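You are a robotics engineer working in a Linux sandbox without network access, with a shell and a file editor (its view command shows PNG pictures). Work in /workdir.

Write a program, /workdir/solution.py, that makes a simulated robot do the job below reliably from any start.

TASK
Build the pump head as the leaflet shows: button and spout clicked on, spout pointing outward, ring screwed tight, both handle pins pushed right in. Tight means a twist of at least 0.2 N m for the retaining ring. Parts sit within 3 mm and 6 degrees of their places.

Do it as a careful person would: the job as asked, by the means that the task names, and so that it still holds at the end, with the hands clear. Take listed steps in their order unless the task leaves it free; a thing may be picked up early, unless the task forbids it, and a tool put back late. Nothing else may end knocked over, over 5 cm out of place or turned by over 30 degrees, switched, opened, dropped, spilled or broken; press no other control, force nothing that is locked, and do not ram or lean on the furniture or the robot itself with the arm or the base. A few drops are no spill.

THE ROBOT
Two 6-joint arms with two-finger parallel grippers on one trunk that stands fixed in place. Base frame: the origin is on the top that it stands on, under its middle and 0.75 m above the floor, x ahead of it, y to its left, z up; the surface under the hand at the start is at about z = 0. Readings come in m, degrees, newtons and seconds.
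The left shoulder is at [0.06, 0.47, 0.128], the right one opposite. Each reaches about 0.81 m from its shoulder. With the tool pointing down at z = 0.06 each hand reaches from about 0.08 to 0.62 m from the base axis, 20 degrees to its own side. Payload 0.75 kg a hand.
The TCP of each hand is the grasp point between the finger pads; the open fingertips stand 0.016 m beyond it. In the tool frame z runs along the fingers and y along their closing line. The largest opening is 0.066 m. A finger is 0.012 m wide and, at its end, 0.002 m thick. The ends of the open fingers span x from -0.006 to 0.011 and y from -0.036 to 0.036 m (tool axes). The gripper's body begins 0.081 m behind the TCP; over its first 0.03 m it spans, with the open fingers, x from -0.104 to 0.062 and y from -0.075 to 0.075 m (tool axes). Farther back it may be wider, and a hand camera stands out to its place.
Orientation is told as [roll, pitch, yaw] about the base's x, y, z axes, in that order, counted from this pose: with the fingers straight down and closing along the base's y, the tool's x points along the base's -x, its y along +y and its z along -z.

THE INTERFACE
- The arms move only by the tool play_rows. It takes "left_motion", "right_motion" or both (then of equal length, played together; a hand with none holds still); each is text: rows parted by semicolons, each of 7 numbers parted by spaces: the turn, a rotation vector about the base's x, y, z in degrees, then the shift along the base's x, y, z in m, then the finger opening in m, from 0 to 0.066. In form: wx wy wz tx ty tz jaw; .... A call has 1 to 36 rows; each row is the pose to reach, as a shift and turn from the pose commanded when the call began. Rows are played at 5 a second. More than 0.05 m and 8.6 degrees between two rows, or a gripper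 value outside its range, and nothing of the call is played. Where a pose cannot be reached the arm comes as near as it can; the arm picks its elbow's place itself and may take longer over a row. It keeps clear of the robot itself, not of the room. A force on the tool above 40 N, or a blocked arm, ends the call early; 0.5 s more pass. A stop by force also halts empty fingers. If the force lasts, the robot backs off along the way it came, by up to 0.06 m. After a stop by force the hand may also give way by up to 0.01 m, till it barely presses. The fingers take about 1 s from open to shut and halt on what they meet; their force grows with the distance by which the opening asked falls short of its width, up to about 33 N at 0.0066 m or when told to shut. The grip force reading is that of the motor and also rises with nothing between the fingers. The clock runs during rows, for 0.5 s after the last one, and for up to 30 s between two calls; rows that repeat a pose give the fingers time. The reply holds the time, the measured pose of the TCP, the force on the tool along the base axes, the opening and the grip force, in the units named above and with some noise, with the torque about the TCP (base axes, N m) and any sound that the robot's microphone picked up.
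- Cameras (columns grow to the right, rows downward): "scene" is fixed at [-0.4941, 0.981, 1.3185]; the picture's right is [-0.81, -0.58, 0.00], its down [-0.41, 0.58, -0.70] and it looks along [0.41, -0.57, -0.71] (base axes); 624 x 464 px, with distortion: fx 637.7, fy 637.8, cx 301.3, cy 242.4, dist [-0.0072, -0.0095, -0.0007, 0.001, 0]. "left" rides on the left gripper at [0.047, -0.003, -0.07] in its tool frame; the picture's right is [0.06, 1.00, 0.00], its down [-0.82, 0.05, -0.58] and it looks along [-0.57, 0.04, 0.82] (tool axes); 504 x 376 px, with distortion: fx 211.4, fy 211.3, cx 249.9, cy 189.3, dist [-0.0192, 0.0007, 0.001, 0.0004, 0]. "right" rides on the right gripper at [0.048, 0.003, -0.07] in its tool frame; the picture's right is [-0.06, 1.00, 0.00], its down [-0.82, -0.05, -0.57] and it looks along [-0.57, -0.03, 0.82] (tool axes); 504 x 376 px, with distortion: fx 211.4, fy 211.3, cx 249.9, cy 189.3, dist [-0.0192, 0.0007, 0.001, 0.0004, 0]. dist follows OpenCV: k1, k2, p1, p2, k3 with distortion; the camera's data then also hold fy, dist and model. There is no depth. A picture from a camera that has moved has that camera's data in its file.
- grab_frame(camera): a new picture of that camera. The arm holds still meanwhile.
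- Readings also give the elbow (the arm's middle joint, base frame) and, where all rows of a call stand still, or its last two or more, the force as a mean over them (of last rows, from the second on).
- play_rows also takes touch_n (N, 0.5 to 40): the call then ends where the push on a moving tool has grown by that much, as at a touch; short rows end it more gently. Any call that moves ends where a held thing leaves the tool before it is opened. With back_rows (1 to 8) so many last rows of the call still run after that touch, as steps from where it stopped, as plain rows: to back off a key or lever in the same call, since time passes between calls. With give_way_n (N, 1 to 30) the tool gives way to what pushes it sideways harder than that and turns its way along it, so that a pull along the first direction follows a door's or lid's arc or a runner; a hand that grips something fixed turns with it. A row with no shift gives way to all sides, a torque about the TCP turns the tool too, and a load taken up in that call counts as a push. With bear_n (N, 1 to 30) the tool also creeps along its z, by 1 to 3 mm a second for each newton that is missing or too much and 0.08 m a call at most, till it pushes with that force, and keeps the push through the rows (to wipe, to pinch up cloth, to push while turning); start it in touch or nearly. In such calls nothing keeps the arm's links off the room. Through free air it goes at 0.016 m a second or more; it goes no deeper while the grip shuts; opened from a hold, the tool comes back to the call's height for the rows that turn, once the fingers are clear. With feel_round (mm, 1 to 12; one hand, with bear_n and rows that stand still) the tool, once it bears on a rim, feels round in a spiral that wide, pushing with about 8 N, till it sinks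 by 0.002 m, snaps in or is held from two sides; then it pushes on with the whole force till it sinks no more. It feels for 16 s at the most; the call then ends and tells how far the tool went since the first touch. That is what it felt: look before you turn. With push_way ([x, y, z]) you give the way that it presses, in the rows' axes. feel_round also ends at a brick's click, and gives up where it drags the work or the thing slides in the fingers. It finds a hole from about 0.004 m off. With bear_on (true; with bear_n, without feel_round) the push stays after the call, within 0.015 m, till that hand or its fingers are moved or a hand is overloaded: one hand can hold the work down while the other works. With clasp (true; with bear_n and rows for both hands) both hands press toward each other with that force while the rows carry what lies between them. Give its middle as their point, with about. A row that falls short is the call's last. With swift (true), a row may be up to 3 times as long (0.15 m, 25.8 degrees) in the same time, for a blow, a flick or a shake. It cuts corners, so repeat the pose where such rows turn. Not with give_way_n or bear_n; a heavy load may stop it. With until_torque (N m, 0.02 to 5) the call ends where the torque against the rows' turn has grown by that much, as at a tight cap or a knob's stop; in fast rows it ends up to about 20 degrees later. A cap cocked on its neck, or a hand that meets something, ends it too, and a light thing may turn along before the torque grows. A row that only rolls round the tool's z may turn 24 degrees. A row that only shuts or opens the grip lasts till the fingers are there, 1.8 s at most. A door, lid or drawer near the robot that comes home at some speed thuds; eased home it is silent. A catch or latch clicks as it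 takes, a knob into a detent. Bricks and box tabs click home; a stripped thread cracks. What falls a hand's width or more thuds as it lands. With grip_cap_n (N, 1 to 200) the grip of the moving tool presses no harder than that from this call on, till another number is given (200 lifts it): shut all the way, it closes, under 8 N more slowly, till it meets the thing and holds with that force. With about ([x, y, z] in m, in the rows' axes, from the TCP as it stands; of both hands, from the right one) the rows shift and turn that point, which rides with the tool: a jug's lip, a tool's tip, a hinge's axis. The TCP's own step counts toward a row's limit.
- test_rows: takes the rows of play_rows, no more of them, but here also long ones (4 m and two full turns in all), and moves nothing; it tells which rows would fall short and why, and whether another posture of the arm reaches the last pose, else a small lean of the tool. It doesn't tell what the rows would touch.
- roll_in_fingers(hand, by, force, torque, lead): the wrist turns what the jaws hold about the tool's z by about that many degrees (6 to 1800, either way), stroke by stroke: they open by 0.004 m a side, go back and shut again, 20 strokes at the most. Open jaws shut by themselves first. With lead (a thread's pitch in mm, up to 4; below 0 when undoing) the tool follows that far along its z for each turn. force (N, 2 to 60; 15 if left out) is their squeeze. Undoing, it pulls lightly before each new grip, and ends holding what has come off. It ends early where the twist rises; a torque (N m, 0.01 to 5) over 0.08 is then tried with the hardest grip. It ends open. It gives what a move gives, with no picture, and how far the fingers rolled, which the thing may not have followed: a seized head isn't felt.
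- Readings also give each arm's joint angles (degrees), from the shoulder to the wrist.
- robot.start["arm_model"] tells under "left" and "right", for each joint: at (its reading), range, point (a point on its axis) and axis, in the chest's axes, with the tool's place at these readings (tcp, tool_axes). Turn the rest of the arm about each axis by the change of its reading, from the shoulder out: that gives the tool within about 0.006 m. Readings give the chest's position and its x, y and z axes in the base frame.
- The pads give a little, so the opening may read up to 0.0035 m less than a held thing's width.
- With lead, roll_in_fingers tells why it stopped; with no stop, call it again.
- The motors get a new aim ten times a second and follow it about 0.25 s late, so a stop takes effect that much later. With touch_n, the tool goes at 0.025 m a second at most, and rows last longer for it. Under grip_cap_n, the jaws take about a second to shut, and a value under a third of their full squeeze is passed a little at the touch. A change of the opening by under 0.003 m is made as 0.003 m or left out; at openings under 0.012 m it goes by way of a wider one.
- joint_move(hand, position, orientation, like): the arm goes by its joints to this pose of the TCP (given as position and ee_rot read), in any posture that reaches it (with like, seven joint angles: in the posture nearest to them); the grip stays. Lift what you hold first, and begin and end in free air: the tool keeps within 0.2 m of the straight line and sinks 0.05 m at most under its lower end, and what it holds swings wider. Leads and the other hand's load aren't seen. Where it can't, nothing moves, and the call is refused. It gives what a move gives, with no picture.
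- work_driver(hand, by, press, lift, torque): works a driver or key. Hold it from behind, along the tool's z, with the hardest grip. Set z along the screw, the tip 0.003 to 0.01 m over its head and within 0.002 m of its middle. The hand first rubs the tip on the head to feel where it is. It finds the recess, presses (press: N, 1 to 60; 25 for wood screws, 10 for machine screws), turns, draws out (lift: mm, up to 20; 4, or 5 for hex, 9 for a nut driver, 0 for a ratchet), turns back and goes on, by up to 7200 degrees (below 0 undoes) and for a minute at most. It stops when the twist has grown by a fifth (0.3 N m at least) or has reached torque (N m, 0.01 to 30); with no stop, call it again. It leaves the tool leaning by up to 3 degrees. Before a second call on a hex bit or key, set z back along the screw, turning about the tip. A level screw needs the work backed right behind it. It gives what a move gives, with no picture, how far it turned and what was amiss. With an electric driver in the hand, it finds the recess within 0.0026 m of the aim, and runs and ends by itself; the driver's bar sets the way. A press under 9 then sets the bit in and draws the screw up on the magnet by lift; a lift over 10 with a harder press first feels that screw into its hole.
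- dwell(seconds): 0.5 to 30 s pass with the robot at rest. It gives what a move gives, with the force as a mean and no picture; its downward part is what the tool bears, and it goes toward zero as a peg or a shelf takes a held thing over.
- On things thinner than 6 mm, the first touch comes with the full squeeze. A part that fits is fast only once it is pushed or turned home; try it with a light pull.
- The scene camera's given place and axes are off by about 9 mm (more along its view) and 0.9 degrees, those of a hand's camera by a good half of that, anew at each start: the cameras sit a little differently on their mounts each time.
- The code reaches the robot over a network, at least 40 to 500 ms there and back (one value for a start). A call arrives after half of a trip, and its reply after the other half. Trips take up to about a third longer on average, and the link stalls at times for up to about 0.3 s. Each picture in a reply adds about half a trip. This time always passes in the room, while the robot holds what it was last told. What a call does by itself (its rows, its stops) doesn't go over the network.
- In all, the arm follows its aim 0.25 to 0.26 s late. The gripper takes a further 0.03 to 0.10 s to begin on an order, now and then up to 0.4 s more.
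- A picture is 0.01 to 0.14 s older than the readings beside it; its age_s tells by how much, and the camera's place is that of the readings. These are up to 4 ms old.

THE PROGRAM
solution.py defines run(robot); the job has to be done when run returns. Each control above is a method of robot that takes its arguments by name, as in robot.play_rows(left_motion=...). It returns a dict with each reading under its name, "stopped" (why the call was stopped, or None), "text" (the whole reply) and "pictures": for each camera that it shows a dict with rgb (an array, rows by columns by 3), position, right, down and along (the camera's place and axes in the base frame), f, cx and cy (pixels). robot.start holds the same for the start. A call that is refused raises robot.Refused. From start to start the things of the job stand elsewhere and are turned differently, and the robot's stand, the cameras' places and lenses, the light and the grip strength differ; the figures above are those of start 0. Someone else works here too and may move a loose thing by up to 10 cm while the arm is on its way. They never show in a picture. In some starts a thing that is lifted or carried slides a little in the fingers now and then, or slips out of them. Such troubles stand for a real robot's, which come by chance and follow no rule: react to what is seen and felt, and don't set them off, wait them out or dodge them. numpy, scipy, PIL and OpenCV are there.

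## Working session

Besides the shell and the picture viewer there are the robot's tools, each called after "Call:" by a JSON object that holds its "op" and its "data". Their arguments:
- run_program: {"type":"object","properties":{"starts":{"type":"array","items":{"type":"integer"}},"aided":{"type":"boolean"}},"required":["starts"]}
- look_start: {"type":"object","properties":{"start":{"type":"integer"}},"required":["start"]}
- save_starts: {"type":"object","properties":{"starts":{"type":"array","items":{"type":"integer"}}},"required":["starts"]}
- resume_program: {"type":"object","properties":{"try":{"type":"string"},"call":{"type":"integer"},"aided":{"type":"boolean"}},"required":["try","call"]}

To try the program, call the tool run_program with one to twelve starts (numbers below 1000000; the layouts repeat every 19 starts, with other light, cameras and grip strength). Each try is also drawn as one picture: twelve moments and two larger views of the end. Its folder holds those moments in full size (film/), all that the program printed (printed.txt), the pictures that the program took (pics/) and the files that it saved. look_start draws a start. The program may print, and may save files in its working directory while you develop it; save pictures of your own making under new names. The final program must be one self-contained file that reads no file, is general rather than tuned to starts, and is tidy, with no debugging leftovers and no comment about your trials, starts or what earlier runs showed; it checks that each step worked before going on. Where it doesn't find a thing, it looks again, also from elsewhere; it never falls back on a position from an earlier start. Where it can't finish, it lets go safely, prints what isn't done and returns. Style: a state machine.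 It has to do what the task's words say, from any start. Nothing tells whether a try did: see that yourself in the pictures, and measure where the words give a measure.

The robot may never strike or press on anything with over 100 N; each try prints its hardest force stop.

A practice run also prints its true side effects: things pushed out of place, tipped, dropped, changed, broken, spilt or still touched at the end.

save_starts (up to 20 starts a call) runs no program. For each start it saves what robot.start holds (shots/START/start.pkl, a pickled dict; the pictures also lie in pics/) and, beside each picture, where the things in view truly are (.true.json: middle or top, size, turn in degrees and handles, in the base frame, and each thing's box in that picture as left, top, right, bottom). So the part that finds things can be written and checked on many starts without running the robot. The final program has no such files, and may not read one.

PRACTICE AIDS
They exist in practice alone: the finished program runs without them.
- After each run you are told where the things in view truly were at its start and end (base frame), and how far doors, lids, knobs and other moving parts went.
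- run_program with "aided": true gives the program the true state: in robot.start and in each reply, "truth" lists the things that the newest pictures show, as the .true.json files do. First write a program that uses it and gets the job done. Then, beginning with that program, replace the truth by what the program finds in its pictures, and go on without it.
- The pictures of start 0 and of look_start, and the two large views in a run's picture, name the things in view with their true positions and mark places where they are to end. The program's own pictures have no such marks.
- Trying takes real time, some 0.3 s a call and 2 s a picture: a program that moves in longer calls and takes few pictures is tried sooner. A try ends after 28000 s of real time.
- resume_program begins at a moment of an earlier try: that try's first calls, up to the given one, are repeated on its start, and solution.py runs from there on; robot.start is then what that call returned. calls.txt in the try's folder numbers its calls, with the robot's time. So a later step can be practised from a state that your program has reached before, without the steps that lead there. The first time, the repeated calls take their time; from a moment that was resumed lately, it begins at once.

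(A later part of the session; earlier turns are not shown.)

Call:
{"op": "run_program", "data": {"starts": [70,71,72,73,74,75,76,77,78,79]}}

```text
start 70: the program ran to its end; ended at 1396 s after 741 calls; force stops 0; side effects: none; picture: runs/041_start70/film.png
truly, at the start (base frame, m): pump housing middle [0.083, -0.153, 0.027], turned 137.0 degrees; air valve middle [0.159, 0.015, 0.017], turned -40.0 degrees; pump spring middle [0.308, -0.081, 0.017], turned -42.0 degrees; pump bellows middle [0.33, -0.503, 0.023], turned -11.0 degrees; carrying handle middle [0.305, -0.2, 0.008], turned -116.0 degrees; handle pin middle [0.316, 0.096, 0.016], turned 93.0 degrees; handle pin middle [0.316, 0.021, 0.016], turned 93.0 degrees; pump button middle [0.331, -0.378, 0.009], turned 91.0 degrees; retaining ring middle [0.159, -0.344, 0.01], turned -66.0 degrees; pouring spout middle [0.239, 0.228, 0.007], turned -34.0 degrees; leaflet middle [0.573, -0.14, 0.133], turned -90.0 degrees
truly, at the end (base frame, m): pump housing middle [0.304, -0.098, 0.027], turned 92.0 degrees; carrying handle middle [0.271, -0.1, 0.036], turned 91.0 degrees; handle pin middle [0.305, -0.147, 0.035], turned 99.0 degrees; handle pin middle [0.302, -0.051, 0.035], turned -84.0 degrees; pump button middle [0.303, -0.098, 0.067], turned -12.0 degrees; retaining ring middle [0.304, -0.098, 0.056], turned 56.0 degrees; pouring spout middle [0.389, -0.097, 0.037], turned 89.0 degrees; leaflet middle [0.573, -0.14, 0.133], turned -90.0 degrees
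pinch: a pin still stands out by 2 mm
The pump head is built.

start 71: the program ran to its end; ended at 1469 s after 722 calls; force stops 0; side effects: none; picture: runs/041_start71/film.png
truly, at the start (base frame, m): pump housing middle [0.309, 0.034, 0.027], turned 53.0 degrees; air valve middle [0.306, -0.115, 0.017], turned -114.0 degrees; pump spring middle [0.433, 0.001, 0.017], turned 103.0 degrees; pump bellows middle [0.108, -0.075, 0.023], turned -18.0 degrees; carrying handle middle [0.34, -0.248, 0.008], turned -61.0 degrees; handle pin middle [0.366, 0.246, 0.016], turned 93.0 degrees; handle pin middle [0.366, 0.171, 0.016], turned 93.0 degrees; pump button middle [0.165, -0.283, 0.009], turned -174.0 degrees; retaining ring middle [0.194, -0.388, 0.01], turned -14.0 degrees; pouring spout middle [0.197, 0.282, 0.007], turned -158.0 degrees; leaflet middle [0.619, 0.047, 0.133], turned -91.0 degrees
truly, at the end (base frame, m): pump housing middle [0.274, 0.009, 0.027], turned -92.0 degrees; carrying handle middle [0.307, 0.008, 0.036], turned -92.0 degrees; handle pin middle [0.276, 0.057, 0.035], turned -88.0 degrees; handle pin middle [0.272, -0.039, 0.035], turned 86.0 degrees; pump button middle [0.274, 0.008, 0.067], turned -87.0 degrees; retaining ring middle [0.274, 0.009, 0.056], turned -58.0 degrees; pouring spout middle [0.189, 0.013, 0.037], turned -94.0 degrees
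fetch: the bellows is not where it was
The pump head is built.

start 72: the program ran to its end; ended at 1332 s after 700 calls; force stops 0; side effects: none; picture: runs/041_start72/film.png
truly, at the start (base frame, m): pump housing middle [0.338, 0.028, 0.027], turned -40.0 degrees; air valve middle [0.362, 0.158, 0.009], turned 134.0 degrees; pump spring middle [0.08, 0.149, 0.017], turned -105.0 degrees; pump bellows middle [0.136, 0.026, 0.023], turned 0.0 degrees; carrying handle middle [0.296, -0.166, 0.008], turned -165.0 degrees; handle pin middle [0.316, 0.246, 0.016], turned 93.0 degrees; handle pin middle [0.316, 0.171, 0.016], turned 93.0 degrees; pump button middle [0.145, -0.159, 0.009], turned 37.0 degrees; retaining ring middle [0.242, -0.381, 0.01], turned 129.0 degrees; pouring spout middle [0.221, 0.29, 0.015], turned -104.0 degrees; leaflet middle [0.563, 0.02, 0.133], turned -95.0 degrees
truly, at the end (base frame, m): pump housing middle [0.252, 0.0, 0.027], turned 90.0 degrees; carrying handle middle [0.219, 0.001, 0.036], turned 90.0 degrees; handle pin middle [0.252, 0.049, 0.035], turned -175.0 degrees; handle pin middle [0.252, -0.047, 0.035], turned 95.0 degrees; pump button middle [0.252, 0.001, 0.067], turned 79.0 degrees; retaining ring middle [0.252, 0.0, 0.056], turned -34.0 degrees; pouring spout middle [0.337, 0.001, 0.037], turned 92.0 degrees
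fetch: the left arm was stopped: stopped in row 4 (left hand): the held thing left the tool; the commanded pose is now the measured one
The pump head is built.

start 73: the program ran to its end; ended at 1530 s after 718 calls; force stops 0; side effects: none; picture: runs/041_start73/film.png
truly, at the start (base frame, m): pump housing middle [0.21, 0.038, 0.027], turned 77.0 degrees; air valve middle [0.317, 0.199, 0.025], turned 90.0 degrees; pump spring middle [0.364, 0.07, 0.017], turned -65.0 degrees; pump bellows middle [0.432, 0.051, 0.023], turned 37.0 degrees; carrying handle middle [0.408, -0.064, 0.008], turned -100.0 degrees; handle pin middle [0.366, 0.246, 0.016], turned 93.0 degrees; handle pin middle [0.366, 0.171, 0.016], turned 93.0 degrees; pump button middle [0.227, -0.1, 0.009], turned 32.0 degrees; retaining ring middle [0.176, -0.315, 0.01], turned -124.0 degrees; pouring spout middle [0.3, 0.38, 0.007], turned -68.0 degrees; leaflet middle [0.612, 0.083, 0.133], turned -90.0 degrees
truly, at the end (base frame, m): pump housing middle [0.25, 0.004, 0.027], turned 90.0 degrees; carrying handle middle [0.217, 0.004, 0.036], turned 90.0 degrees; handle pin middle [0.25, 0.052, 0.035], turned -89.0 degrees; handle pin middle [0.25, -0.044, 0.035], turned 92.0 degrees; pump button middle [0.25, 0.004, 0.067], turned 46.0 degrees; retaining ring middle [0.25, 0.004, 0.056], turned -5.0 degrees; pouring spout middle [0.335, 0.003, 0.037], turned 88.0 degrees; bezel ring middle [0.369, 0.59, 0.006], turned -90.0 degrees; push button middle [0.274, 0.636, 0.008], turned -90.0 degrees; bezel ring middle [0.369, 0.675, 0.006], turned -90.0 degrees
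The pump head is built.

start 74: the program ran to its end; ended at 2537 s after 1436 calls; force stops 1, the hardest at 43 N; side effects: none; picture: runs/041_start74/film.png
truly, at the start (base frame, m): pump housing middle [0.201, 0.095, 0.027], turned -134.0 degrees; air valve middle [0.446, 0.103, 0.017], turned 148.0 degrees; pump spring middle [0.392, 0.028, 0.017], turned 45.0 degrees; pump bellows middle [0.112, -0.174, 0.023], turned 4.0 degrees; carrying handle middle [0.377, -0.129, 0.008], turned -172.0 degrees; handle pin middle [0.316, 0.296, 0.016], turned 93.0 degrees; handle pin middle [0.316, 0.221, 0.016], turned 93.0 degrees; pump button middle [0.218, -0.093, 0.009], turned 32.0 degrees; retaining ring middle [0.199, -0.203, 0.01], turned -26.0 degrees; pouring spout middle [0.238, 0.342, 0.015], turned -32.0 degrees; leaflet middle [0.576, 0.043, 0.133], turned -88.0 degrees
truly, at the end (base frame, m): pump housing middle [0.247, 0.004, 0.027], turned -153.0 degrees; carrying handle middle [0.377, -0.129, 0.008], turned -172.0 degrees; handle pin middle [0.316, 0.221, 0.016], turned 93.0 degrees; pump button middle [0.247, 0.003, 0.067], turned 28.0 degrees; retaining ring middle [0.248, 0.003, 0.056], turned 76.0 degrees; pouring spout middle [0.251, -0.143, 0.013], turned 177.0 degrees
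fetch: the left arm was stopped: stopped in row 6 (left hand): the force on the tool passed its limit at 43 N (the readings are from after the stop); the commanded pose is now the measured one
insert: the spout does not go in
insert: the spout does not go in
insert: the spout does not go in
insert: the spout does not go in
insert: the spout does not go in
insert: the spout does not go in
insert: the spout does not go in
insert: the spout does not go in
insert: the spout does not go in
insert: the spout does not click
insert: the spout does not click
Not done: the spout is not fitted; the handle is not fitted; the pin is not fitted; the pin is not fitted; the pins are not pushed right in

start 75: the program ran to its end; ended at 1164 s after 675 calls; force stops 0; side effects: none; picture: runs/041_start75/film.png
truly, at the start (base frame, m): pump housing middle [0.401, 0.077, 0.027], turned 130.0 degrees; air valve middle [0.115, 0.245, 0.017], turned -129.0 degrees; pump spring middle [0.222, 0.127, 0.017], turned 162.0 degrees; pump bellows middle [0.215, -0.02, 0.023], turned -81.0 degrees; carrying handle middle [0.447, -0.12, 0.008], turned -90.0 degrees; handle pin middle [0.366, 0.296, 0.016], turned 93.0 degrees; handle pin middle [0.366, 0.221, 0.016], turned 93.0 degrees; pump button middle [0.334, -0.135, 0.009], turned 150.0 degrees; pouring spout middle [0.296, 0.35, 0.028], turned -90.0 degrees; leaflet middle [0.62, 0.076, 0.133], turned -88.0 degrees
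truly, at the end (base frame, m): pump housing middle [0.248, 0.002, 0.027], turned 90.0 degrees; carrying handle middle [0.215, 0.002, 0.036], turned 90.0 degrees; handle pin middle [0.248, -0.045, 0.035], turned 94.0 degrees; handle pin middle [0.248, 0.05, 0.035], turned -175.0 degrees; pump button middle [0.248, 0.002, 0.067], turned -141.0 degrees; retaining ring middle [0.248, 0.002, 0.056], turned 126.0 degrees; pouring spout middle [0.333, 0.002, 0.037], turned 90.0 degrees
The pump head is built.

start 76: the program ran to its end; ended at 1279 s after 666 calls; force stops 0; side effects: none; picture: runs/041_start76/film.png
truly, at the start (base frame, m): pump housing middle [0.306, 0.055, 0.027], turned 120.0 degrees; air valve middle [0.263, 0.2, 0.025], turned -98.0 degrees; pump spring middle [0.101, -0.021, 0.017], turned 37.0 degrees; pump bellows middle [0.163, -0.34, 0.023], turned 129.0 degrees; carrying handle middle [0.314, -0.136, 0.008], turned 21.0 degrees; handle pin middle [0.316, 0.246, 0.016], turned 93.0 degrees; handle pin middle [0.316, 0.171, 0.016], turned 93.0 degrees; pump button middle [0.065, -0.188, 0.009], turned 158.0 degrees; retaining ring middle [0.267, -0.351, 0.01], turned 32.0 degrees; pouring spout middle [0.282, 0.349, 0.012], turned 70.0 degrees; leaflet middle [0.558, 0.028, 0.133], turned -95.0 degrees
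truly, at the end (base frame, m): pump housing middle [0.269, -0.001, 0.027], turned 91.0 degrees; carrying handle middle [0.236, -0.001, 0.036], turned 91.0 degrees; handle pin middle [0.268, 0.047, 0.035], turned -174.0 degrees; handle pin middle [0.27, -0.049, 0.035], turned 133.0 degrees; pump button middle [0.269, -0.001, 0.067], turned 67.0 degrees; retaining ring middle [0.269, -0.001, 0.056], turned 6.0 degrees; pouring spout middle [0.353, 0.0, 0.037], turned 89.0 degrees
fetch: the fingers closed to 15.8 mm on the spout
The pump head is built.

start 77: the program ran to its end; ended at 2177 s after 1134 calls; force stops 0; side effects: none; picture: runs/041_start77/film.png
truly, at the start (base frame, m): pump housing middle [0.363, 0.033, 0.027], turned 8.0 degrees; air valve middle [0.46, 0.136, 0.017], turned 148.0 degrees; pump spring middle [0.472, 0.187, 0.017], turned -45.0 degrees; pump bellows middle [0.179, -0.298, 0.023], turned -104.0 degrees; carrying handle middle [0.375, -0.138, 0.008], turned 86.0 degrees; handle pin middle [0.366, 0.296, 0.016], turned 93.0 degrees; handle pin middle [0.366, 0.221, 0.016], turned 93.0 degrees; pump button middle [0.155, -0.181, 0.009], turned -115.0 degrees; retaining ring middle [0.258, -0.139, 0.01], turned -103.0 degrees; pouring spout middle [0.291, 0.333, 0.015], turned -24.0 degrees; leaflet middle [0.624, 0.007, 0.133], turned -93.0 degrees
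truly, at the end (base frame, m): pump housing middle [0.245, -0.014, 0.027], turned -96.0 degrees; carrying handle middle [0.279, -0.017, 0.036], turned -96.0 degrees; handle pin middle [0.251, 0.034, 0.035], turned -5.0 degrees; handle pin middle [0.241, -0.061, 0.035], turned 85.0 degrees; pump button middle [0.246, -0.013, 0.067], turned -61.0 degrees; retaining ring middle [0.246, -0.014, 0.056], turned -126.0 degrees; pouring spout middle [0.161, -0.005, 0.037], turned -95.0 degrees; bezel ring middle [0.369, 0.64, 0.006], turned -90.0 degrees
insert: the bellows does not go in
insert: the bellows does not go in
pinch: the pin is not where it was
check: the pin is not where it was
pinch: the pin is not where it was
pinch: the pin is not where it was
The pump head is built.

start 78: the program ran to its end; ended at 1496 s after 698 calls; force stops 0; side effects: none; picture: runs/041_start78/film.png
truly, at the start (base frame, m): pump housing middle [0.272, 0.025, 0.027], turned 107.0 degrees; air valve middle [0.453, -0.009, 0.017], turned 157.0 degrees; pump spring middle [0.405, -0.001, 0.017], turned -123.0 degrees; pump bellows middle [0.451, -0.103, 0.023], turned -85.0 degrees; carrying handle middle [0.326, -0.176, 0.008], turned -87.0 degrees; handle pin middle [0.366, 0.246, 0.016], turned 93.0 degrees; handle pin middle [0.366, 0.171, 0.016], turned 93.0 degrees; pump button middle [0.125, -0.08, 0.009], turned 162.0 degrees; retaining ring middle [0.301, -0.355, 0.01], turned 133.0 degrees; pouring spout middle [0.316, 0.365, 0.007], turned -5.0 degrees; leaflet middle [0.611, 0.04, 0.133], turned -90.0 degrees
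truly, at the end (base frame, m): pump housing middle [0.269, -0.004, 0.027], turned 89.0 degrees; carrying handle middle [0.236, -0.003, 0.036], turned 89.0 degrees; handle pin middle [0.27, 0.044, 0.035], turned -177.0 degrees; handle pin middle [0.268, -0.052, 0.035], turned 96.0 degrees; pump button middle [0.269, -0.004, 0.067], turned 10.0 degrees; retaining ring middle [0.269, -0.004, 0.056], turned 115.0 degrees; pouring spout middle [0.354, -0.007, 0.037], turned 87.0 degrees
fetch: the bellows is not where it was
The pump head is built.

start 79: the program ran to its end; ended at 1347 s after 716 calls; force stops 0; side effects: none; picture: runs/041_start79/film.png
truly, at the start (base frame, m): pump housing middle [0.169, 0.063, 0.027], turned 122.0 degrees; air valve middle [0.341, 0.024, 0.017], turned -144.0 degrees; pump spring middle [0.37, 0.257, 0.017], turned -140.0 degrees; pump bellows middle [0.254, -0.103, 0.023], turned 100.0 degrees; carrying handle middle [0.379, -0.249, 0.008], turned -139.0 degrees; handle pin middle [0.266, 0.296, 0.016], turned 93.0 degrees; handle pin middle [0.266, 0.221, 0.016], turned 93.0 degrees; pump button middle [0.091, -0.08, 0.009], turned -75.0 degrees; retaining ring middle [0.122, -0.277, 0.01], turned 13.0 degrees; pouring spout middle [0.223, 0.348, 0.024], turned -101.0 degrees; leaflet middle [0.527, 0.06, 0.133], turned -89.0 degrees
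truly, at the end (base frame, m): pump housing middle [0.251, 0.002, 0.027], turned 90.0 degrees; carrying handle middle [0.218, 0.003, 0.036], turned 90.0 degrees; handle pin middle [0.251, 0.05, 0.035], turned -85.0 degrees; handle pin middle [0.251, -0.045, 0.035], turned 94.0 degrees; pump button middle [0.251, 0.002, 0.067], turned -132.0 degrees; retaining ring middle [0.251, 0.002, 0.056], turned 32.0 degrees; pouring spout middle [0.336, 0.002, 0.037], turned 90.0 degrees
pinch: a pin still stands out by 2 mm
pinch: a pin still stands out by 2 mm
The pump head is built.
```

View /workdir/runs/041_start74/film.png

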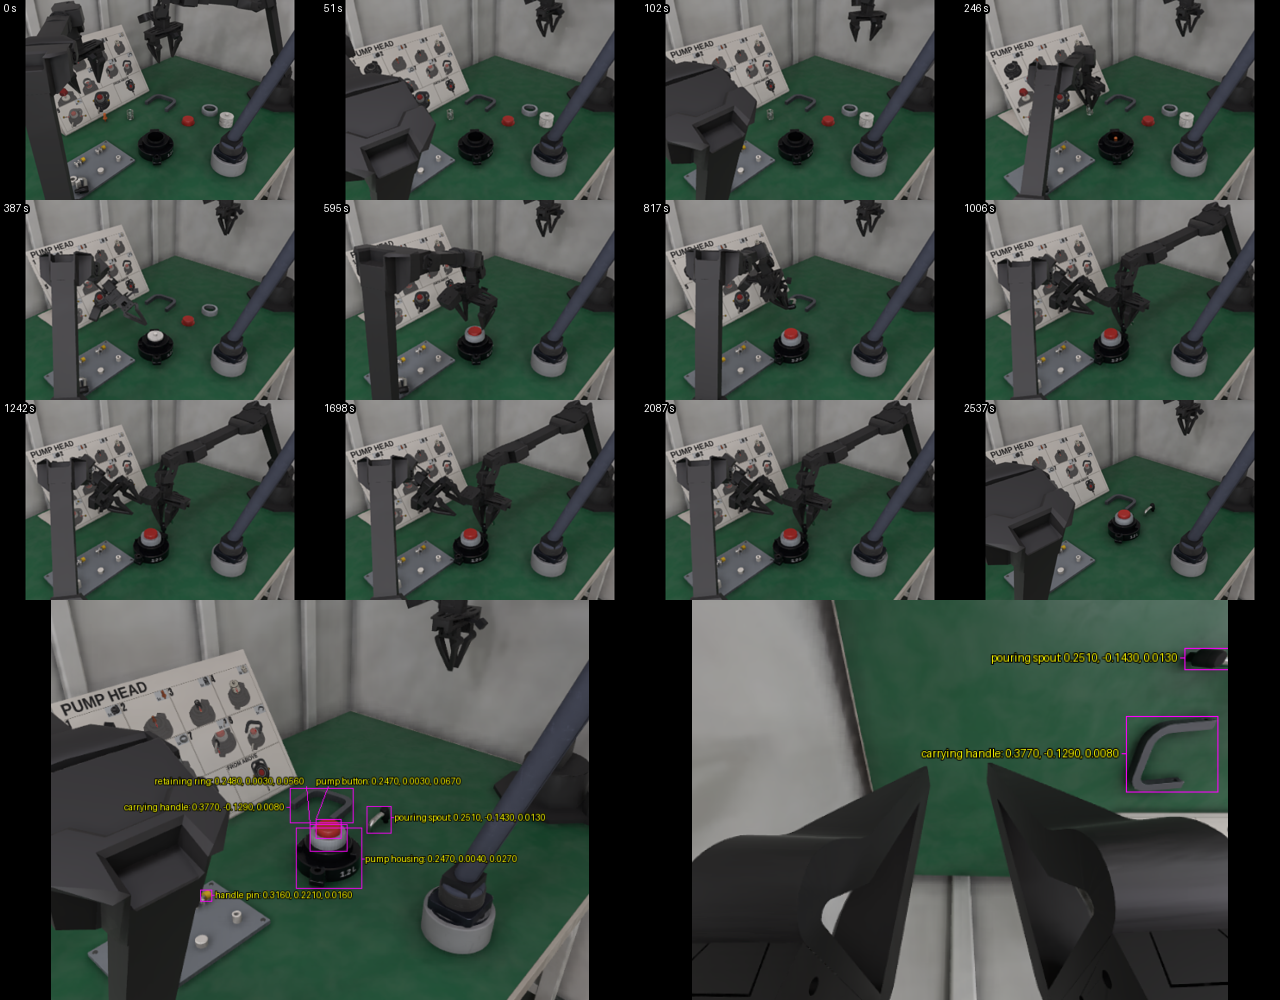

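```bash
cd /workdir; ls runs/041_start74 | head; ls runs/041_start74/pics | wc -l; grep -n "passed its limit" runs/041_start74/calls.txt | cut -c1-300; head -5 runs/041_start74/calls.txt | cut -c1-300; cat dev/c.py
```

```text
calls.txt
film
film.png
pics
printed.txt
solution.py
958
1 1.7 s joint_move
2 3.7 s joint_move
3 6.7 s play_rows
4 9.5 s play_rows
5 9.8 s grab_frame
import sys; sys.path.insert(0,'/workdir/dev')
from exp import *
run=sys.argv[1]; a,b=int(sys.argv[2]),int(sys.argv[3])
for n,name,k,r in calls(run):
    if a<=n<=b and name!='grab_frame':
        h=[s for s in ('left','right') if s+'_motion' in k or k.get('hand')==s]
        for s in h: print(n,name,s,len(k.get(s+'_motion','').split(';')),'t',r['clock'],(np.array(r[s+'_position'])*1000).round(1),'w %.1f'%(r[s+'_gripper_width']*1000),'F',r[s+'_contact_force'],'T',r[s+'_torque'],r['stopped'] or '',[l for l in sounds(r) if 'heard' in l or 'short' in l])
    elif a<=n<=b and len(sys.argv)>4: print(n,[(t['name'],(np.array(t['centre'])*1000).round(1).tolist(),t['yaw'],t['tilt']) for t in r['truth'] if any(x in t['name'] for x in sys.argv[4:])])
```

```bash
cd /workdir; ls runs/041_start74/pics | sed -n '1,10p;400,420p'; cat runs/041_start74/pics/$(ls runs/041_start74/pics | grep json | sed -n 200p); awk '$2>560 && $2<1100' runs/041_start74/calls.txt | awk '{printf "%s:%d:%s ",$1,$2,substr($4,1,1)}'; cat dev/mont.py
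```

```text
000_left.json
000_left.png
000_right.json
000_right.png
000_scene.json
000_scene.png
006_left.json
006_left.png
010_left.json
010_left.png
160_right.png
163_left.json
163_left.png
164_right.json
164_right.png
172_right.json
172_right.png
175_right.json
175_right.png
180_right.json
180_right.png
188_left.json
188_left.png
190_left.json
190_left.png
191_right.json
191_right.png
192_left.json
192_left.png
194_right.json
194_right.png
{"position": [0.3104, 0.0062, 0.1944], "right": [0.6644, 0.7473, 0.0029], "down": [0.6848, -0.6072, -0.403], "along": [-0.2994, 0.2698, -0.9152], "f": 211.4, "cx": 249.9, "cy": 189.3, "fy": 211.3, "dist": [-0.0192, 0.0007, 0.001, 0.0004, 0], "model": "radial", "age_s": 0.024}273:560:p 274:560:g 275:561:g 276:564:p 277:565:g 278:565:g 279:567:p 280:570:p 281:570:g 282:571:g 283:574:p 284:577:p 285:580:p 286:583:p 287:587:p 288:591:p 289:594:p 290:595:g 291:597:p 292:599:p 293:601:p 294:603:p 295:605:p 296:606:p 297:609:p 298:611:p 299:613:p 300:615:p 301:617:p 302:619:p 303:621:p 304:623:p 305:626:p 306:628:p 307:630:p 308:631:p 309:633:p 310:635:p 311:639:p 312:642:p 313:645:p 314:646:g 315:648:p 316:650:p 317:652:p 318:654:p 319:656:p 320:658:p 321:660:p 322:662:p 323:664:p 324:666:p 325:668:p 326:670:p 327:673:p 328:675:p 329:677:p 330:679:p 331:680:p 332:682:p 333:684:p 334:687:p 335:690:p 336:692:p 337:693:g 338:695:p 339:697:p 340:699:p 341:701:p 342:703:p 343:705:p 344:707:p 345:709:p 346:711:p 347:712:p 348:715:p 349:718:p 350:721:p 351:724:p 352:724:g 353:727:p 354:731:p 355:731:g 356:736:p 357:739:p 358:743:p 359:743:g 360:746:p 361:746:g 362:748:p 363:750:p 364:752:p 365:753:p 366:756:p 367:757:j 368:758:j 369:761:p 370:763:p 371:763:g 372:766:p 373:766:g 374:768:p 375:771:p 376:772:p 377:775:p 378:775:g 379:779:p 380:782:p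 381:785:p 382:785:g 383:788:p 384:789:p 385:792:p 386:792:g 387:798:p 388:798:g 389:800:p 390:801:g 391:803:p 392:805:p 393:807:p 394:809:p 395:811:p 396:813:p 397:813:g 398:817:p 399:820:p 400:820:g 401:824:p 402:827:p 403:828:g 404:828:g 405:831:p 406:831:g 407:832:g 408:834:p 409:836:p 410:838:p 411:839:p 412:842:p 413:842:g 414:846:p 415:849:p 416:853:p 417:856:p 418:860:p 419:864:p 420:867:p 421:870:p 422:871:g 423:873:p 424:874:g 425:875:g 426:875:g 427:880:p 428:880:g 429:880:g 430:883:p 431:885:p 432:887:p 433:887:g 434:888:g 435:891:p 436:891:g 437:892:g 438:894:p 439:896:p 440:898:p 441:898:g 442:899:g 443:902:p 444:902:g 445:903:g 446:905:p 447:907:p 448:909:p 449:911:p 450:912:p 451:914:p 452:916:p 453:916:g 454:917:g 455:920:p 456:921:p 457:923:p 458:924:g 459:924:g 460:927:p 461:928:g 462:928:g 463:931:p 464:932:p 465:934:p 466:936:p 467:938:p 468:940:p 469:942:p 470:942:g 471:942:g 472:945:p 473:946:g 474:946:g 475:949:p 476:949:g 477:950:g 478:953:p 479:953:g 480:954:g 481:955:j 482:956:p 483:958:p 484:959:j 485:963:p 486:967:p 487:970:p 488:972:p 489:976:p 490:979:p 491:982:p 492:983:g 493:985:p 494:986:g 495:987:g 496:987:g 497:991:p 498:992:g 499:992:g 500:995:p 501:997:p 502:997:g 503:998:g 504:1001:p 505:1001:g 506:1002:g 507:1004:p 508:1006:p 509:1006:g 510:1007:g 511:1009:p 512:1011:p 513:1013:p 514:1015:p 515:1017:p 516:1019:p 517:1021:p 518:1022:p 519:1023:g 520:1023:g 521:1026:p 522:1027:g 523:1027:g 524:1030:p 525:1031:p 526:1033:p 527:1035:p 528:1037:p 529:1037:g 530:1038:g 531:1040:p 532:1042:p 533:1044:p 534:1046:p 535:1048:p 536:1048:g 537:1049:g 538:1051:p 539:1052:g 540:1052:g 541:1055:p 542:1056:g 543:1056:g 544:1059:p 545:1060:p 546:1062:p 547:1064:p 548:1066:p 549:1066:g 550:1067:g 551:1070:p 552:1070:g 553:1071:g 554:1073:p 555:1075:p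 556:1075:g 557:1076:g 558:1079:p 559:1081:p 560:1081:g 561:1081:g 562:1085:p 563:1085:g 564:1085:g 565:1087:j 566:1088:p 567:1090:p 568:1091:j 569:1095:p 570:1099:p import sys,cv2,numpy as np,glob
def montage(ims,cols,labels=None):
    h=max(i.shape[0] for i in ims); w=max(i.shape[1] for i in ims)
    rows=(len(ims)+cols-1)//cols; out=np.zeros((rows*h,cols*w,3),np.uint8)
    for k,i in enumerate(ims):
        y,x=k//cols*h,k%cols*w; out[y:y+i.shape[0],x:x+i.shape[1]]=i
        if labels: cv2.putText(out,labels[k],(x+4,y+14),0,0.45,(0,255,255),1)
    return out
def gamma(im,g): return (255*(im/255.)**g).astype(np.uint8)
```

```bash
cd /workdir; cat src/80_bench.py src/85_hands.py src/88_fitting.py
```

```text
# ------------------------------------------------------------------------------------------ the bench

SURVEY = [(0, 220, 200, -120, 15), (15, 200, 240, -30, -10), (40, 280, 240, 0, -10), (70, 440, 240, -30, -10),
          (65, 420, 220, 50, 0), (40, 360, 220, -70, 10), (25, 250, 200, 100, 15)]
SAFE_HEIGHT = 85                                             # above everything that may stand on the mat
SNUG = [0.8, 0.25, 1.2, 0.8, 0.8, 1.5, 3.5]                  # how well a load's place in the fingers is known
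SLIPPED = [3, 0.25, 3, 1, 10, 3, 12]
LARGE = ['tray', 'housing', 'handle', 'ring', 'button', 'bellows']
SMALL = ['valve', 'pin', 'pin', 'spout', 'spring']
LEAST_SCORES = collections.defaultdict(lambda: 0.37, housing=0.22, tray=0.27, pin=0.3, spout=0.3)


def lookouts(tilts, distances):
    """Tool poses from which the hand's camera looks at the origin."""
    to_tool = DOWN @ turn(EY, 15) @ shift(-47, 0, 70)
    return np.array([turn(EZ, around) @ turn(EY, tilt) @ shift(z=away) @ turn(EZ, roll) @ to_tool
                     for around in range(0, 360, 20) for tilt in tilts for away in distances
                     for roll in (0, 35, -35, 180, 145, -145)])


OVERLOOKS = lookouts((25, 40), (240, 280))


class LoadFit:
    """The load of a hand, as its own camera and maybe others show it."""

    def __init__(self, arm, own, views):
        self.arm, self.camera = arm, own.camera
        self.site = Node(self.tool() @ arm.held)
        self.sights = [Sight(view, arm.load.shape, self.site, inverse(arm.grip.site), choose=self.stress, most=MOST)
                       for view in views]

    def stress(self, points, contour):
        """The tip of a pin matters most."""
        return 1 + 2 * (points[:, 2] < 2 * MM) * (self.arm.load.kind == 'pin')

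    def tool(self):
        return self.camera.value @ inverse(self.arm.mount.value)

    def held(self):
        return inverse(self.tool()) @ self.site.value

    def tie(self, sigma):
        """The tie that keeps the load where it was taken: along and about the tool's axes, and about the site's."""
        def misses():
            d, axis = gap(self.held(), self.arm.taken), self.arm.taken[:3, 2]
            return np.r_[d[:3] / MM, (d[3:] - axis * (axis @ d[3:])) / DEG, axis @ d[3:] / DEG] / sigma
        return Tie([self.site, self.camera], misses)

    def search(self, sights):
        """Tries the ways in which the load may have turned and slid between the pads, coarsely and then finely."""
        R, sights = self.tool()[:3, :3], sorted(sights, key=lambda sight: sight.node is not self.site)
        self.site.value = self.tool() @ self.arm.taken
        for fineness, reach, step, blur in ((4, 6, 1, 1.5), (1.5, 3, 0.33, 0.6)):
            shifts = grid((reach, step), (0, 1), (reach, step)) * MM @ R.T
            if self.arm.load.kind not in ROUND:
                slide(sights, [self.site.value @ turn(EZ, a * fineness) for a in range(-9, 10)], shifts, blur=blur)
            poses = [nudge(self.site.value, np.r_[0, 0, 0, R[:, 1] * a * fineness * DEG]) for a in range(-6, 7)]
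            slide(sights, poses, shifts, blur=blur)

    def take_over(self, slipped):
        arm = self.arm
        arm.held = self.held()
        arm.taken = arm.held if slipped else arm.taken
        arm.load.value = arm.pose() @ arm.point()


class Bench:
    """The two arms and the things before them."""

    def __init__(self, robot):
        self.robot = robot
        self.arms = left, right = [Arm(robot, name) for name in SIDES]
        left.other, right.other = right, left
        self.things = [Thing(kind) for kind in LARGE + SMALL]
        self.pump, self.fitted = self.thing('housing'), {}   # the fitted parts, with their poses in the housing
        self.part = None                                     # the part whose turn it is
        self.ground, self.scenery = np.ones(PLAN.shape[:2], np.uint8), np.zeros((0, 3))

    def thing(self, kind):
        return next((t for t in self.things if t.kind == kind), None)

    def holder(self, thing):
        return next((arm for arm in self.arms if arm.load and arm.load is thing), None)

    def free_arms(self):
        return [arm for arm in self.arms if not arm.load]

    def standing(self):
        return [t for t in self.things if not t.lost and not self.holder(t)]

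    def join(self, thing, M):
        """Counts a part as one with the housing from now on, at a pose in the housing's frame."""
        self.things.remove(thing)
        self.fitted[thing] = M
        self.reshape()

    def single_out(self, thing):
        """Counts a fitted part as a thing of its own again."""
        thing.value = self.pump.value @ self.fitted.pop(thing)
        self.things.append(thing)
        self.reshape()

    def reshape(self):
        outer = [(t.shape, M) for t, M in self.fitted.items() if t.kind not in ('valve', 'spring')]
        self.pump.shape = SHAPES['housing'].joined(outer)

    def obstacles(self, near=None, but=None):
        """Dots on all that a hand has to keep clear of; dense only about one place, if one is given."""
        dots = np.vstack([t.dots() for t in self.standing() if t is not but] + [self.scenery[:0]])
        if near is None:
            return np.vstack([dots[::5], self.scenery])
        away = np.linalg.norm(dots[:, :2] - near[:2], axis=1)
        scenery = self.scenery[np.linalg.norm(self.scenery[:, :2] - near[:2], axis=1) < 0.3]
        return np.vstack([dots[away < 0.07], dots[(away >= 0.07) & (away < 0.3)][::8], scenery])

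    # ---- looking

    def sweep(self, arm):
        """Views of an arm's half of the bench; the arm begins and ends parked."""
        views = []
        for place in SURVEY:
            arm.swing(arm.joints(polar(arm.side, *place)))
            views.append(arm.look())
        arm.swing(arm.joints(parking(arm)))
        return views

    def take_stock(self):
        """Looks the bench over with both hand cameras, finds how the arms are off and where the things lie."""
        views = [arm.view(self.robot.start['pictures'][arm.name], arm.q, arm.opening) for arm in self.arms]
        for arm in self.arms:
            arm.home(arm.joints(parking(arm)))
        for arm in self.arms:
            views += self.sweep(arm)
            arm.find_mount([view for view in views if view.eye is arm])
        line_up(views)
        for kinds, reaches in ((LARGE, (6, 4, 3)), (SMALL, (3, 2))):
            for thing in (t for t in self.things if t.kind in kinds):
                self.locate(thing, views)
                if thing.kind == 'tray':
                    self.ground = open_ground(views, self.standing())
            bundle(views, self.standing(), reaches)
        for thing in self.standing():
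            thing.last_seen = thing.centre()
        self.ground = open_ground(views, self.standing())
        self.scenery = scenery(self.ground)

    def locate(self, thing, views, within=np.inf, hints=()):
        """Looks for a lost thing in some views, within a distance of where it was."""
        beyond = np.linalg.norm(PLAN - thing.last_seen[:2], axis=2) - within
        found = find(thing, views, self.standing(), cv2.erode(self.ground, disc(0.01)) * (beyond < 0.03), hints)
        if found and found.score > 0.85 * LEAST_SCORES[thing.kind] and beyond[cells(found.centre())] < 0:
            thing.value, thing.lost = found.value, False
            if thing is self.pump:
                self.refit(thing, views, 4, None)

    def overlook(self, place, count):
        """Views of a place from above, from several sides, by the free hand that is best placed for it."""
        poses, views = pose(p=place * [1, 1, 0]) @ OVERLOOKS, []
        arm = min(self.free_arms(), key=lambda arm: np.percentile(arm.strain(poses).clip(0, 9), 20))
        self.park(arm.other)
        dots = np.vstack([self.obstacles(), arm.other.dots()])
        cameras, costs = (poses @ arm.mount.value)[:, :3, 3], arm.strain(poses)
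        for _ in range(count):
            _, k = cheapest(costs, lambda k: 0 if clearance(poses[k], dots, OPEN, OPEN) > 15 else np.inf)
            if k is not None:
                self.travel(arm, poses[k], OPEN)
                views.append(arm.look())
                costs = costs + 4 * ramp(np.linalg.norm(cameras - cameras[k], axis=1), 0.2, 0)
        return views

    def refit(self, thing, views, reach=12, turns=(0, -6, 6, -12, 12)):
        """Fits a thing to some views near where it was; returns False if they show that it is not there.

        With no turns to try, it may be turned any way."""
        for arm in self.arms:
            if arm.load:
                arm.load.value = arm.pose() @ arm.point()
        before, sights = thing.value, sights_of(thing, views, [t for t in self.things if not t.lost])
        if len(paint_marks(sights)) < 4:
            return True
        shifts = grid(*[(reach, 1 + reach / 40)] * 2, (3 + reach / 8, 3)) * MM
        if turns is None:
            slide(sights, [before], shifts)
            orient(sights)
            turns, shifts = (0, -4, 4), grid((3, 1), (3, 1), (0, 1)) * MM
        upright = thing.kind in ROUND and abs(before[2, 2]) > 0.9
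        slide(sights, [thing.spun(a) for a in turns[:1 if upright else None]], shifts)
        adjust(sights, [thing.resting(sinking=3)], (4, 2, 2))
        if not shown(thing, sights):
            thing.value = before
            return False
        thing.last_seen = thing.centre()
        return True

    def fit(self, thing, *details, **more):
        if not self.refit(thing, *details, **more):
            thing.mirages.append(thing.centre())
            raise Lost(thing)

    def fit_load(self, arm, view):
        """Finds how the load sits in the fingers, from the hand's own picture."""
        load = LoadFit(arm, view, [view])
        sights = load.sights + [Sight(view, t.shape, fixed(t), weight=0) for t in self.standing() if t is self.pump]
        view.camera.free = False
        adjust(sights, [load.tie(SNUG)])
        load.take_over(improve(sights, [load.tie(SLIPPED)], lambda: load.search(sights), 0.1, load.sights))

    def fit_offer(self, giver, views):
        """Finds a load that is held out to the other hand, as that hand's joints have it, in the views of both."""
        own, fingers = giver.look(), []
        load = LoadFit(giver, own, [*views, own])
        for view in views:
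            view.camera.free = False
            giver.other.cover(view)
            fingers += giver.hand_sights(view, own.camera)
        sights, reckoned = load.sights + fingers, own.camera.value
        ties = [tie(own.camera, reckoned, [4, 4, 4, 0.8, 0.8, 0.8])]

        def place(slipped=True):
            own.camera.value = reckoned
            if slipped:
                load.search(load.sights[-1:])
            slide(sights, [load.site.value], grid(*[(12, 1.5)] * 3) * MM, [own.camera], 2)

        place(False)
        adjust(sights, ties + [load.tie(SNUG)])
        load.take_over(improve(sights, ties + [load.tie(SLIPPED)], place, 0.03, load.sights))
        giver.load.value = load.tool() @ giver.point()

    # ---- moving

    def travel(self, arm, M, opening=None, floor=SAFE_HEIGHT):
        """Takes the hand to a pose by the first way that keeps well clear of all, or else by the clearest."""
        if arm.joints(M) is None:
            raise Trouble(f'the {arm.name} arm cannot reach there')
        dots, load = np.vstack([self.obstacles(), arm.other.dots()]), arm.load_box()
        widths = min(arm.opening, opening or OPEN), max(arm.opening, opening or 0)
        ends = [(N, clearance(N, dots, *widths, load)) for N in (arm.pose(), M)]

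        def lack(N):
            wanted = min([14] + [room - 1 + 0.1 * distance(N, end) for end, room in ends])
            return wanted - clearance(N, dots, *widths, load)

        best = 9, None
        for corners in detours(arm, M, floor * (np.linalg.norm(gap(M, arm.pose())[:2]) > 0.04)):
            path = np.array([arm.q] + joint_path([arm.q] + corners))
            best = min(best, (max(lack(arm.tool(q)) for q in [*path, *(path[1:] + path[:-1]) / 2]), corners), key=first)
            if best[0] <= 0:
                break
        if best[1] is None:
            raise Trouble(f'the {arm.name} arm finds no clear way')
        arm.swing(*best[1], opening=opening)

    def park(self, arm):
        """Takes an arm out of the other one's way."""
        if distance(arm.pose(), parking(arm)) > 40:
            self.travel(arm, parking(arm))


def detours(arm, M, floor):
    """Ways to a pose that rise to a height or more, as the joint readings at their corners; the plainest first.

    A way may begin by backing off, pass the arm's parking place, and end along the fingers."""
    heights = [height for height in (0, 40, SAFE_HEIGHT, 105, 130, 160, 200, 240) if height >= floor]
    for parks, out, back, height in itertools.product((0, 1), (0, 50), (0, 50), heights):
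        start, end = arm.pose() @ shift(z=-out), M @ shift(z=-back)
        corners = [arm.joints(start) if out else arm.q, arm.raised(start, height), *[arm.joints(parking(arm))] * parks,
                   arm.raised(end, height), arm.joints(end), arm.joints(M)]
        if all(q is not None for q in corners):
            yield corners


def parking(arm):
    return polar(arm.side, 5, 240, 240) @ shift(z=100 if arm.load else 0)


def paint_marks(sights):
    return [mark for sight, others in (covering(sights) if sights else []) for mark in sight.paint_marks(others)]


def shown(thing, sights):
    """Whether the pictures show a thing's edges and paints where it is thought to be; no clear view may deny it."""
    score = min([mean_score(sights)] + [1.6 * sight.score for sight in sights if sight.count > 25])
    return score > LEAST_SCORES[thing.kind] * thing.clearness() and np.mean(paint_marks(sights) + [0]) > 0.35


def scenery(ground):
    """Dots on the robot's column and on a slope, as steep as the leaflet, that rises over all unknown ground."""
    depth = cv2.distanceTransform(1 - ground, cv2.DIST_L2, 3)[::5, ::5] * CELL
    k = (depth > 0) & (depth < 0.15) & (PLAN[::5, ::5, 0] > -0.08)
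    column = [circle(np.interp(z, (0.065, 0.12), (0.05, 0.02)), 16) + z * EZ for z in np.arange(0, 0.4, 0.015)]
    return np.vstack([np.c_[PLAN[::5, ::5][k], 0.02 + 1.5 * depth[k]], *column])
# ------------------------------------------------------------------------------- taking and setting down

class Hands(Planner):
    """Takes, passes and sets down things."""

    def take(self, arm, thing, grip):
        """Looks at a thing from close by and closes the fingers on it, on the bench or in the other hand."""
        giver, views = self.holder(thing), []
        if not giver:
            self.park(arm.other)
        for back, reach in ((APPROACH, 25), (shift(z=-22), 4)):
            M = thing.value @ grip.tool @ back
            arm.line(M) if views else self.travel(arm, M, grip.wide)
            views.append(arm.look())
            self.fit_offer(giver, views) if giver else self.fit(thing, views, reach)
            if thing.kind in ROUND:                          # no picture tells how it is turned about its axis
                thing.value = thing.value @ turn(EZ, gap(inverse(thing.value) @ M, grip.tool)[5] / DEG)
        M, tray = thing.value @ grip.tool, self.thing('tray')
        if not giver and not tray.lost and cv2.dilate(footprint(tray), disc(0.02))[cells(M[:3, 3])]:
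            self.refit(tray, views, 4, [0])
        if clearance(M, self.obstacles(M[:3, 3], thing), grip.width, grip.wide, mat=-5) < -2:
            raise Trouble(f'there is no room for this grip on the {thing.kind}')
        arm.way_out, thing.handled = M @ shift(z=-35), True
        arm.settle(M @ shift(z=-14), [1.2, 1, 3, 2, 2, 3], tries=3)
        M = M @ shift(z=min(1.5 * thing.misses, 3))
        arm.line(M, speed=5)
        arm.settle(M, [1, 1, 0.8, 2, 2, 3], tries=4)
        self.grasp(arm, thing, grip)
        miss = gap(inverse(arm.pose()) @ thing.value @ grip.site, grip.held)
        arm.load, arm.grip, arm.way_out, thing.misses = thing, grip, None, 0
        thing.mirages.clear()
        arm.taken = arm.held = nudge(grip.held, miss * [1, 0, 1, 0, 1, 0])
        if giver:
            self.let_go(giver, 6)
        else:
            if thing.kind == 'pin' and self.on_pump(thing):  # its tip may be in a hole
                arm.line(pose(p=22 * MM * thing.value[:3, 2]) @ arm.pose(), speed=3)
            arm.line(shift(z=9 if thing is self.pump else 22) @ arm.pose(), speed=6)
        self.fit_load(arm, arm.look())

    def grasp(self, arm, thing, grip):
        """Shuts the fingers and checks that they meet the thing's width."""
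        arm.fingers(0)
        if abs(arm.opening + 1.3 - grip.width) > 3:
            thing.misses += 1
            if thing.misses % 2 == 0:
                thing.mirages.append(thing.centre())
                thing.lost = True
            raise Trouble(f'the fingers closed to {arm.opening:.1f} mm on the {thing.kind}')

    def let_go(self, arm, wider=8):
        """Opens the fingers and draws them back."""
        if arm.load:
            arm.drop()
        arm.way_out = arm.pose() @ shift(z=-30)
        arm.fingers(arm.opening + 1.5 + wider)
        arm.leave()

    def set_down(self, arm, goal):
        """Stands the load on the mat."""
        self.park(arm.other)
        M = shift(z=9) @ over_mat(goal @ inverse(arm.point()), arm.grip.wide)
        self.travel(arm, M, floor=0 if arm.load is self.pump else 40)
        self.fit_load(arm, arm.look())
        arm.line(over_mat(shift(z=-1.5) @ goal @ inverse(arm.point()), arm.grip.wide), speed=4)
        self.let_go(arm)

    def unload(self, arm):
        """Frees a hand: its load goes to a free spot, or else onto what is right below it."""
        try:
            self.set_down(arm, self.free_spot(arm))
        except Trouble:
            if not arm.load:
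                raise
            dots = arm.dots()
            room = np.min(dots[:, 2] - relief(self.standing())[cells(dots)]) / MM
            arm.line(shift(z=min(3 - room, 0)) @ arm.pose(), speed=6)
            self.let_go(arm)

    def shift_pump(self, teams, urge=0):
        """Stands the pump in a better place if that is worth while; returns whether it did."""
        move = self.pump_move(teams, urge)
        if move:
            arm, grip, goal = move
            self.take(arm, self.pump, grip)
            self.set_down(arm, goal)
            self.fit(self.pump, [arm.look()])
        return move is not None

    def hand_over(self, thing, route):
        """Passes a part to the other hand, which takes it with another grip."""
        giver = route.arm.other
        self.park(route.arm)
        self.travel(giver, route.meeting @ inverse(giver.point()))
        self.fit_load(giver, giver.look())
        self.take(route.arm, thing, route.grip)
# ------------------------------------------------------------------------------------- fitting the parts

PUSHES = 10, 16, 22                                          # N, tried in turn on a part that clicks
PINCHES = 8, 14, 20                                          # N; the last only if the others were not enough
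HOOKING = (2.2, 23, -6), (2.2, 15.6, -6), (-1.5, 15.6, -6), (-3, 12.5, -2), (-4, 11, 0)      # aside, out and roll
LAG = 2.4                                                    # mm; a load that lags more than this has met something
CREEP = [0.2, 0.2, 0.2, 0.05, 0.05, 0.05]                    # how far a resting camera may stray from its readings
TIGHT = 0.25                                                 # N m as read, with the wrist's own friction


class Fitter(Hands):
    """While one hand fits a part, the other looks on from the side."""

    def tool_at(self, arm, seat, out=0):
        """The tool's pose when the load is some millimetres out of a seat."""
        return self.pump.value @ seat @ shift(z=out) @ inverse(arm.point())

    def off(self, thing, seat):
        """How far a thing is from a seat, in mm and degrees along the seat's axes."""
        return gap(inverse(self.pump.value @ seat) @ thing.value, np.eye(4)) / UNITS

    def post(self, option):
        """Posts the other hand to watch the load go to its seat; on its way it checks the pump's place."""
        arm, watcher = option.arm, option.arm.other
        for height in (SAFE_HEIGHT, 0):
            _, M = self.lookout_for(option)
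            if M is None:
                raise Trouble(f'the {watcher.name} hand finds no place to look on')
            q = watcher.raised(M, height)
            self.travel(watcher, M if q is None else watcher.tool(q), OPEN)
            self.fit(self.pump, [watcher.look()], 25, turns=range(-6, 7, 2))
        self.lookout = None
        self.watch(arm, drift=6)

    def watch(self, arm, drift=0.5, free=True):
        """Finds the load and the pump in the pictures of both hands at once, as the working arm's joints have them.

        The arm's reckoning may have drifted by some millimetres since the last time. Only a load that is free
        of the pump is seen well enough to tell whether it has slipped."""
        own, far = arm.look(), arm.other.look(self.lookout)
        pump, reckoned, load = self.pump, own.camera.value, LoadFit(arm, own, [own, far])
        mouth = apply(self.option.seat, FITS[self.part.kind].entry * MM * EZ)

        def nearness(points, contour):
            return 1 + 5 * ramp(np.linalg.norm(points - mouth, axis=1) / MM, 25, 8)

        arm.other.cover(far)
        fixture = [Sight(view, pump.shape, pump, choose=nearness, most=2 * MOST) for view in (far, own)]
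        fingers = arm.hand_sights(far, own.camera)
        sights = fixture + load.sights + fingers
        if self.lookout:
            ties = [tie(pump, pump.value, [3, 3, 0.1, 0.05, 0.05, 2]), tie(far.camera, far.camera.value, CREEP)]
        else:
            ties = [pump.resting(), tie(far.camera, far.camera.value, [1, 1, 3, 0.7, 0.7, 0.7])]
            slide(load.sights + fixture + fingers, [load.site.value], grid(*[(9, 1.5)] * 3) * MM, [own.camera], 2)
        ties.append(tie(own.camera, own.camera.value, np.repeat([drift, 0.1 + drift / 10], 3)))
        adjust(sights, ties + [load.tie(SNUG)])
        improve(sights, ties + [load.tie(SNUG)], lambda: slide(
            sights, [pump.spun(a) for a in range(-6, 7, 2)], grid((8, 1), (8, 1), (0, 1)) * MM), 0.03, fixture)
        slipped = free and improve(sights, ties + [load.tie(SLIPPED)], lambda: load.search(sights), 0.03, load.sights)
        if mean_score(fixture) < 0.22:
            raise Lost(pump)
        load.take_over(slipped)
        for node in (pump, far.camera, own.camera):
            node.value = reckoned @ inverse(own.camera.value) @ node.value
        self.lookout = Node(far.camera.value @ inverse(arm.other.camera(far.q)))
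        return own, far

    def offer(self, arm, seat, tolerance):
        """Holds the load at a pose in the housing's frame, till the pictures agree."""
        for _ in range(4):
            arm.settle(self.pump.value @ seat, tolerance, arm.point())
            self.watch(arm)
            if (abs(self.off(arm.load, seat)) < 1.3 * np.array(tolerance)).all():
                return

    def feed(self, arm, seat, stages, lag=LAG):
        """Feeds the load toward its seat, stage by stage; returns whether it followed to the last."""
        for out in stages:
            arm.line(self.tool_at(arm, seat, out), speed=2.5)
            self.watch(arm, free=False)
            if self.off(arm.load, seat)[2] > out + lag:
                return False
        return True

    def hook(self, arm, seat, stages):
        """Feeds the handle, which fits closely round two lugs.

        One end goes down beside its lug and draws it along, which brings the other lug clear of the other end."""
        for aside, out, roll in HOOKING:
            arm.line(self.tool_at(arm, seat @ shift(0, aside, out) @ turn(EX, roll)), speed=2.5)
        self.watch(arm, free=False)
        return self.off(arm.load, seat)[2] < out + LAG and self.feed(arm, seat, stages)

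    def thread(self, arm, seat, stages):
        """Feeds a pin into the handle. If it then misses the hole in the lug, it draws the handle toward its stop."""
        if not self.feed(arm, seat, stages[:-1]):
            return False
        for drawn in (0, 2, 4):
            if drawn:
                self.feed(arm, shift(drawn) @ seat, stages[-2:-1])
            if self.feed(arm, seat, stages[-1:], 4):
                break
        return True

    def press_home(self, arm, seat, clicks):
        """Pushes the load harder and harder till it clicks; returns whether it did."""
        arm.line(self.tool_at(arm, seat), speed=2)
        for force in PUSHES:
            if arm.clicks == clicks:
                arm.play(arm.pushing(-force * EZ, arm.point()))
        arm.play(arm.easing())
        return arm.clicks > clicks

    def measure(self, part, views):
        """Finds a released part in or over the nearest free seat; raises Lost if it is not there."""
        self.fit(self.pump, views, *((5, [0]) if self.lookout else (15, (0, -3, 3))))
        goal = min(self.pump.value @ self.free_seats(part.kind), key=lambda M: distance(M, part.value))
        sights, half = sights_of(part, views, [self.pump]), min(FITS[part.kind].entry, 24) / 2
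        if sights:
            poses = [goal @ turn(EZ, a) for a in ([0] if part.kind in ROUND else range(-6, 7, 2))]
            slide(sights, poses, (grid((1, 1), (1, 1), (half + 1, 1)) + (half - 1) * EZ) * MM @ goal[:3, :3].T)
            adjust(sights, [tie(part, part.value, [1.5, 1.5, 1.5, 3, 3, 3])])
        if not shown(part, sights):
            raise Lost(part)

    def screw_stroke(self):
        """Takes the ring from above and turns it till it resists or the wrist ends; returns how far it turned freely.

        Pressing down keeps the housing from turning on the mat before the ring is tight."""
        def cost(option):
            arm, M = option.arm, self.pump.value @ option.tool
            return arm.strain(M) + np.nan_to_num(abs(arm.side * arm.readings(M)[0][5] / DEG - 160)) / 5

        _, arm, grip, *_ = min(self.screwings(), key=cost)
        self.park(arm.other)
        M = self.pump.value @ grip.tool
        self.travel(arm, M @ shift(z=-35), OPEN)
        self.fit(self.pump, [arm.look()], 20, None)
        M = pose(M[:3, :3], apply(self.pump.value, grip.tool[:3, 3]))
        arm.way_out = M @ shift(z=-30)
        arm.line(M @ shift(z=-16))
        arm.settle(M @ shift(z=-14), [1, 1, 3, 1, 1, 10], tries=3)
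        arm.line(M, speed=5)
        arm.settle(M, [0.6, 0.6, 1, 0.5, 0.5, 10])
        self.grasp(arm, self.pump, grip)
        arm.play(arm.pushing(-min(0.8 * arm.squeeze, 24) * EZ, np.eye(4)))
        twists = []
        while arm.side * arm.aim[5] > -135 * DEG and sum(twist > TIGHT for twist in twists[-2:]) < 2:
            arm.play([arm.aim - np.r_[np.zeros(5), arm.side * a * DEG] for a in (6, 12, 18, 24, 30, 30)])
            twists.append(arm.torque[2])
        arm.play(arm.easing())
        self.let_go(arm)
        return 30 * sum(twist <= TIGHT for twist in twists)

    def pinch_teams(self):
        seats = FITS['pin'].seats
        return [[self.pokings(arm, seat) for arm, seat in zip(self.arms, order)] for order in (seats, seats[::-1])]

    def pins_out(self, seats=FITS['pin'].seats):
        """How far each fitted pin stands out of the nearest of some seats."""
        return {pin: min(distance(M, seat) for seat in seats) for pin, M in self.fitted.items() if pin.kind == 'pin'}

    def pinch_pins(self, forces):
        """Pushes both pins in at once with the fingertips of both hands, so that each hand backs the other."""
        pokes = min(([self.easiest(role) for role in team] for team in self.pinch_teams()),
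                    key=lambda team: sum(map(first, team)))
        if any(poke is None for _, poke in pokes):
            raise Trouble('the pins cannot be reached from both sides')
        (left, right), pokes = self.arms, [poke for _, poke in pokes]

        def tool(poke, before, home=False):
            """The tool's pose some millimetres before a pin's head, where that is now or where it belongs."""
            out = 0 if home else min(self.pins_out([poke.seat]).values())
            return self.pump.value @ pose(p=poke.seat[:3, 2] * (out + before) * MM) @ poke.tool

        self.park(right)
        for arm, poke in zip(self.arms, pokes):
            M = pose(tool(poke, 0)[:3, :3], self.pump.centre()) @ shift(z=-120)
            self.travel(arm, arm.tool(arm.raised(M, 0)), OPEN)
            self.fit(self.pump, [arm.look()], 20 if arm is left else 10, (0, -3, 3))
            self.travel(arm, tool(poke, 20) @ shift(z=-15), 0, floor=0)
            arm.way_out = arm.pose()
            arm.line(tool(poke, 7))
            arm.settle(tool(poke, 3), [1, 1, 1, 3, 3, 3])
        for home, poke in itertools.product((False, True), pokes):
            poke.arm.line(tool(poke, -1, home), speed=2)
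        for force in forces:
            aims = [poke.arm.pushing(-force * (self.pump.value @ poke.seat)[:3, 2], poke.grip.site) for poke in pokes]
            left.play(aims[0], others=aims[1])
        left.play(left.easing(), others=right.easing())
        for arm in self.arms:
            arm.leave()
```

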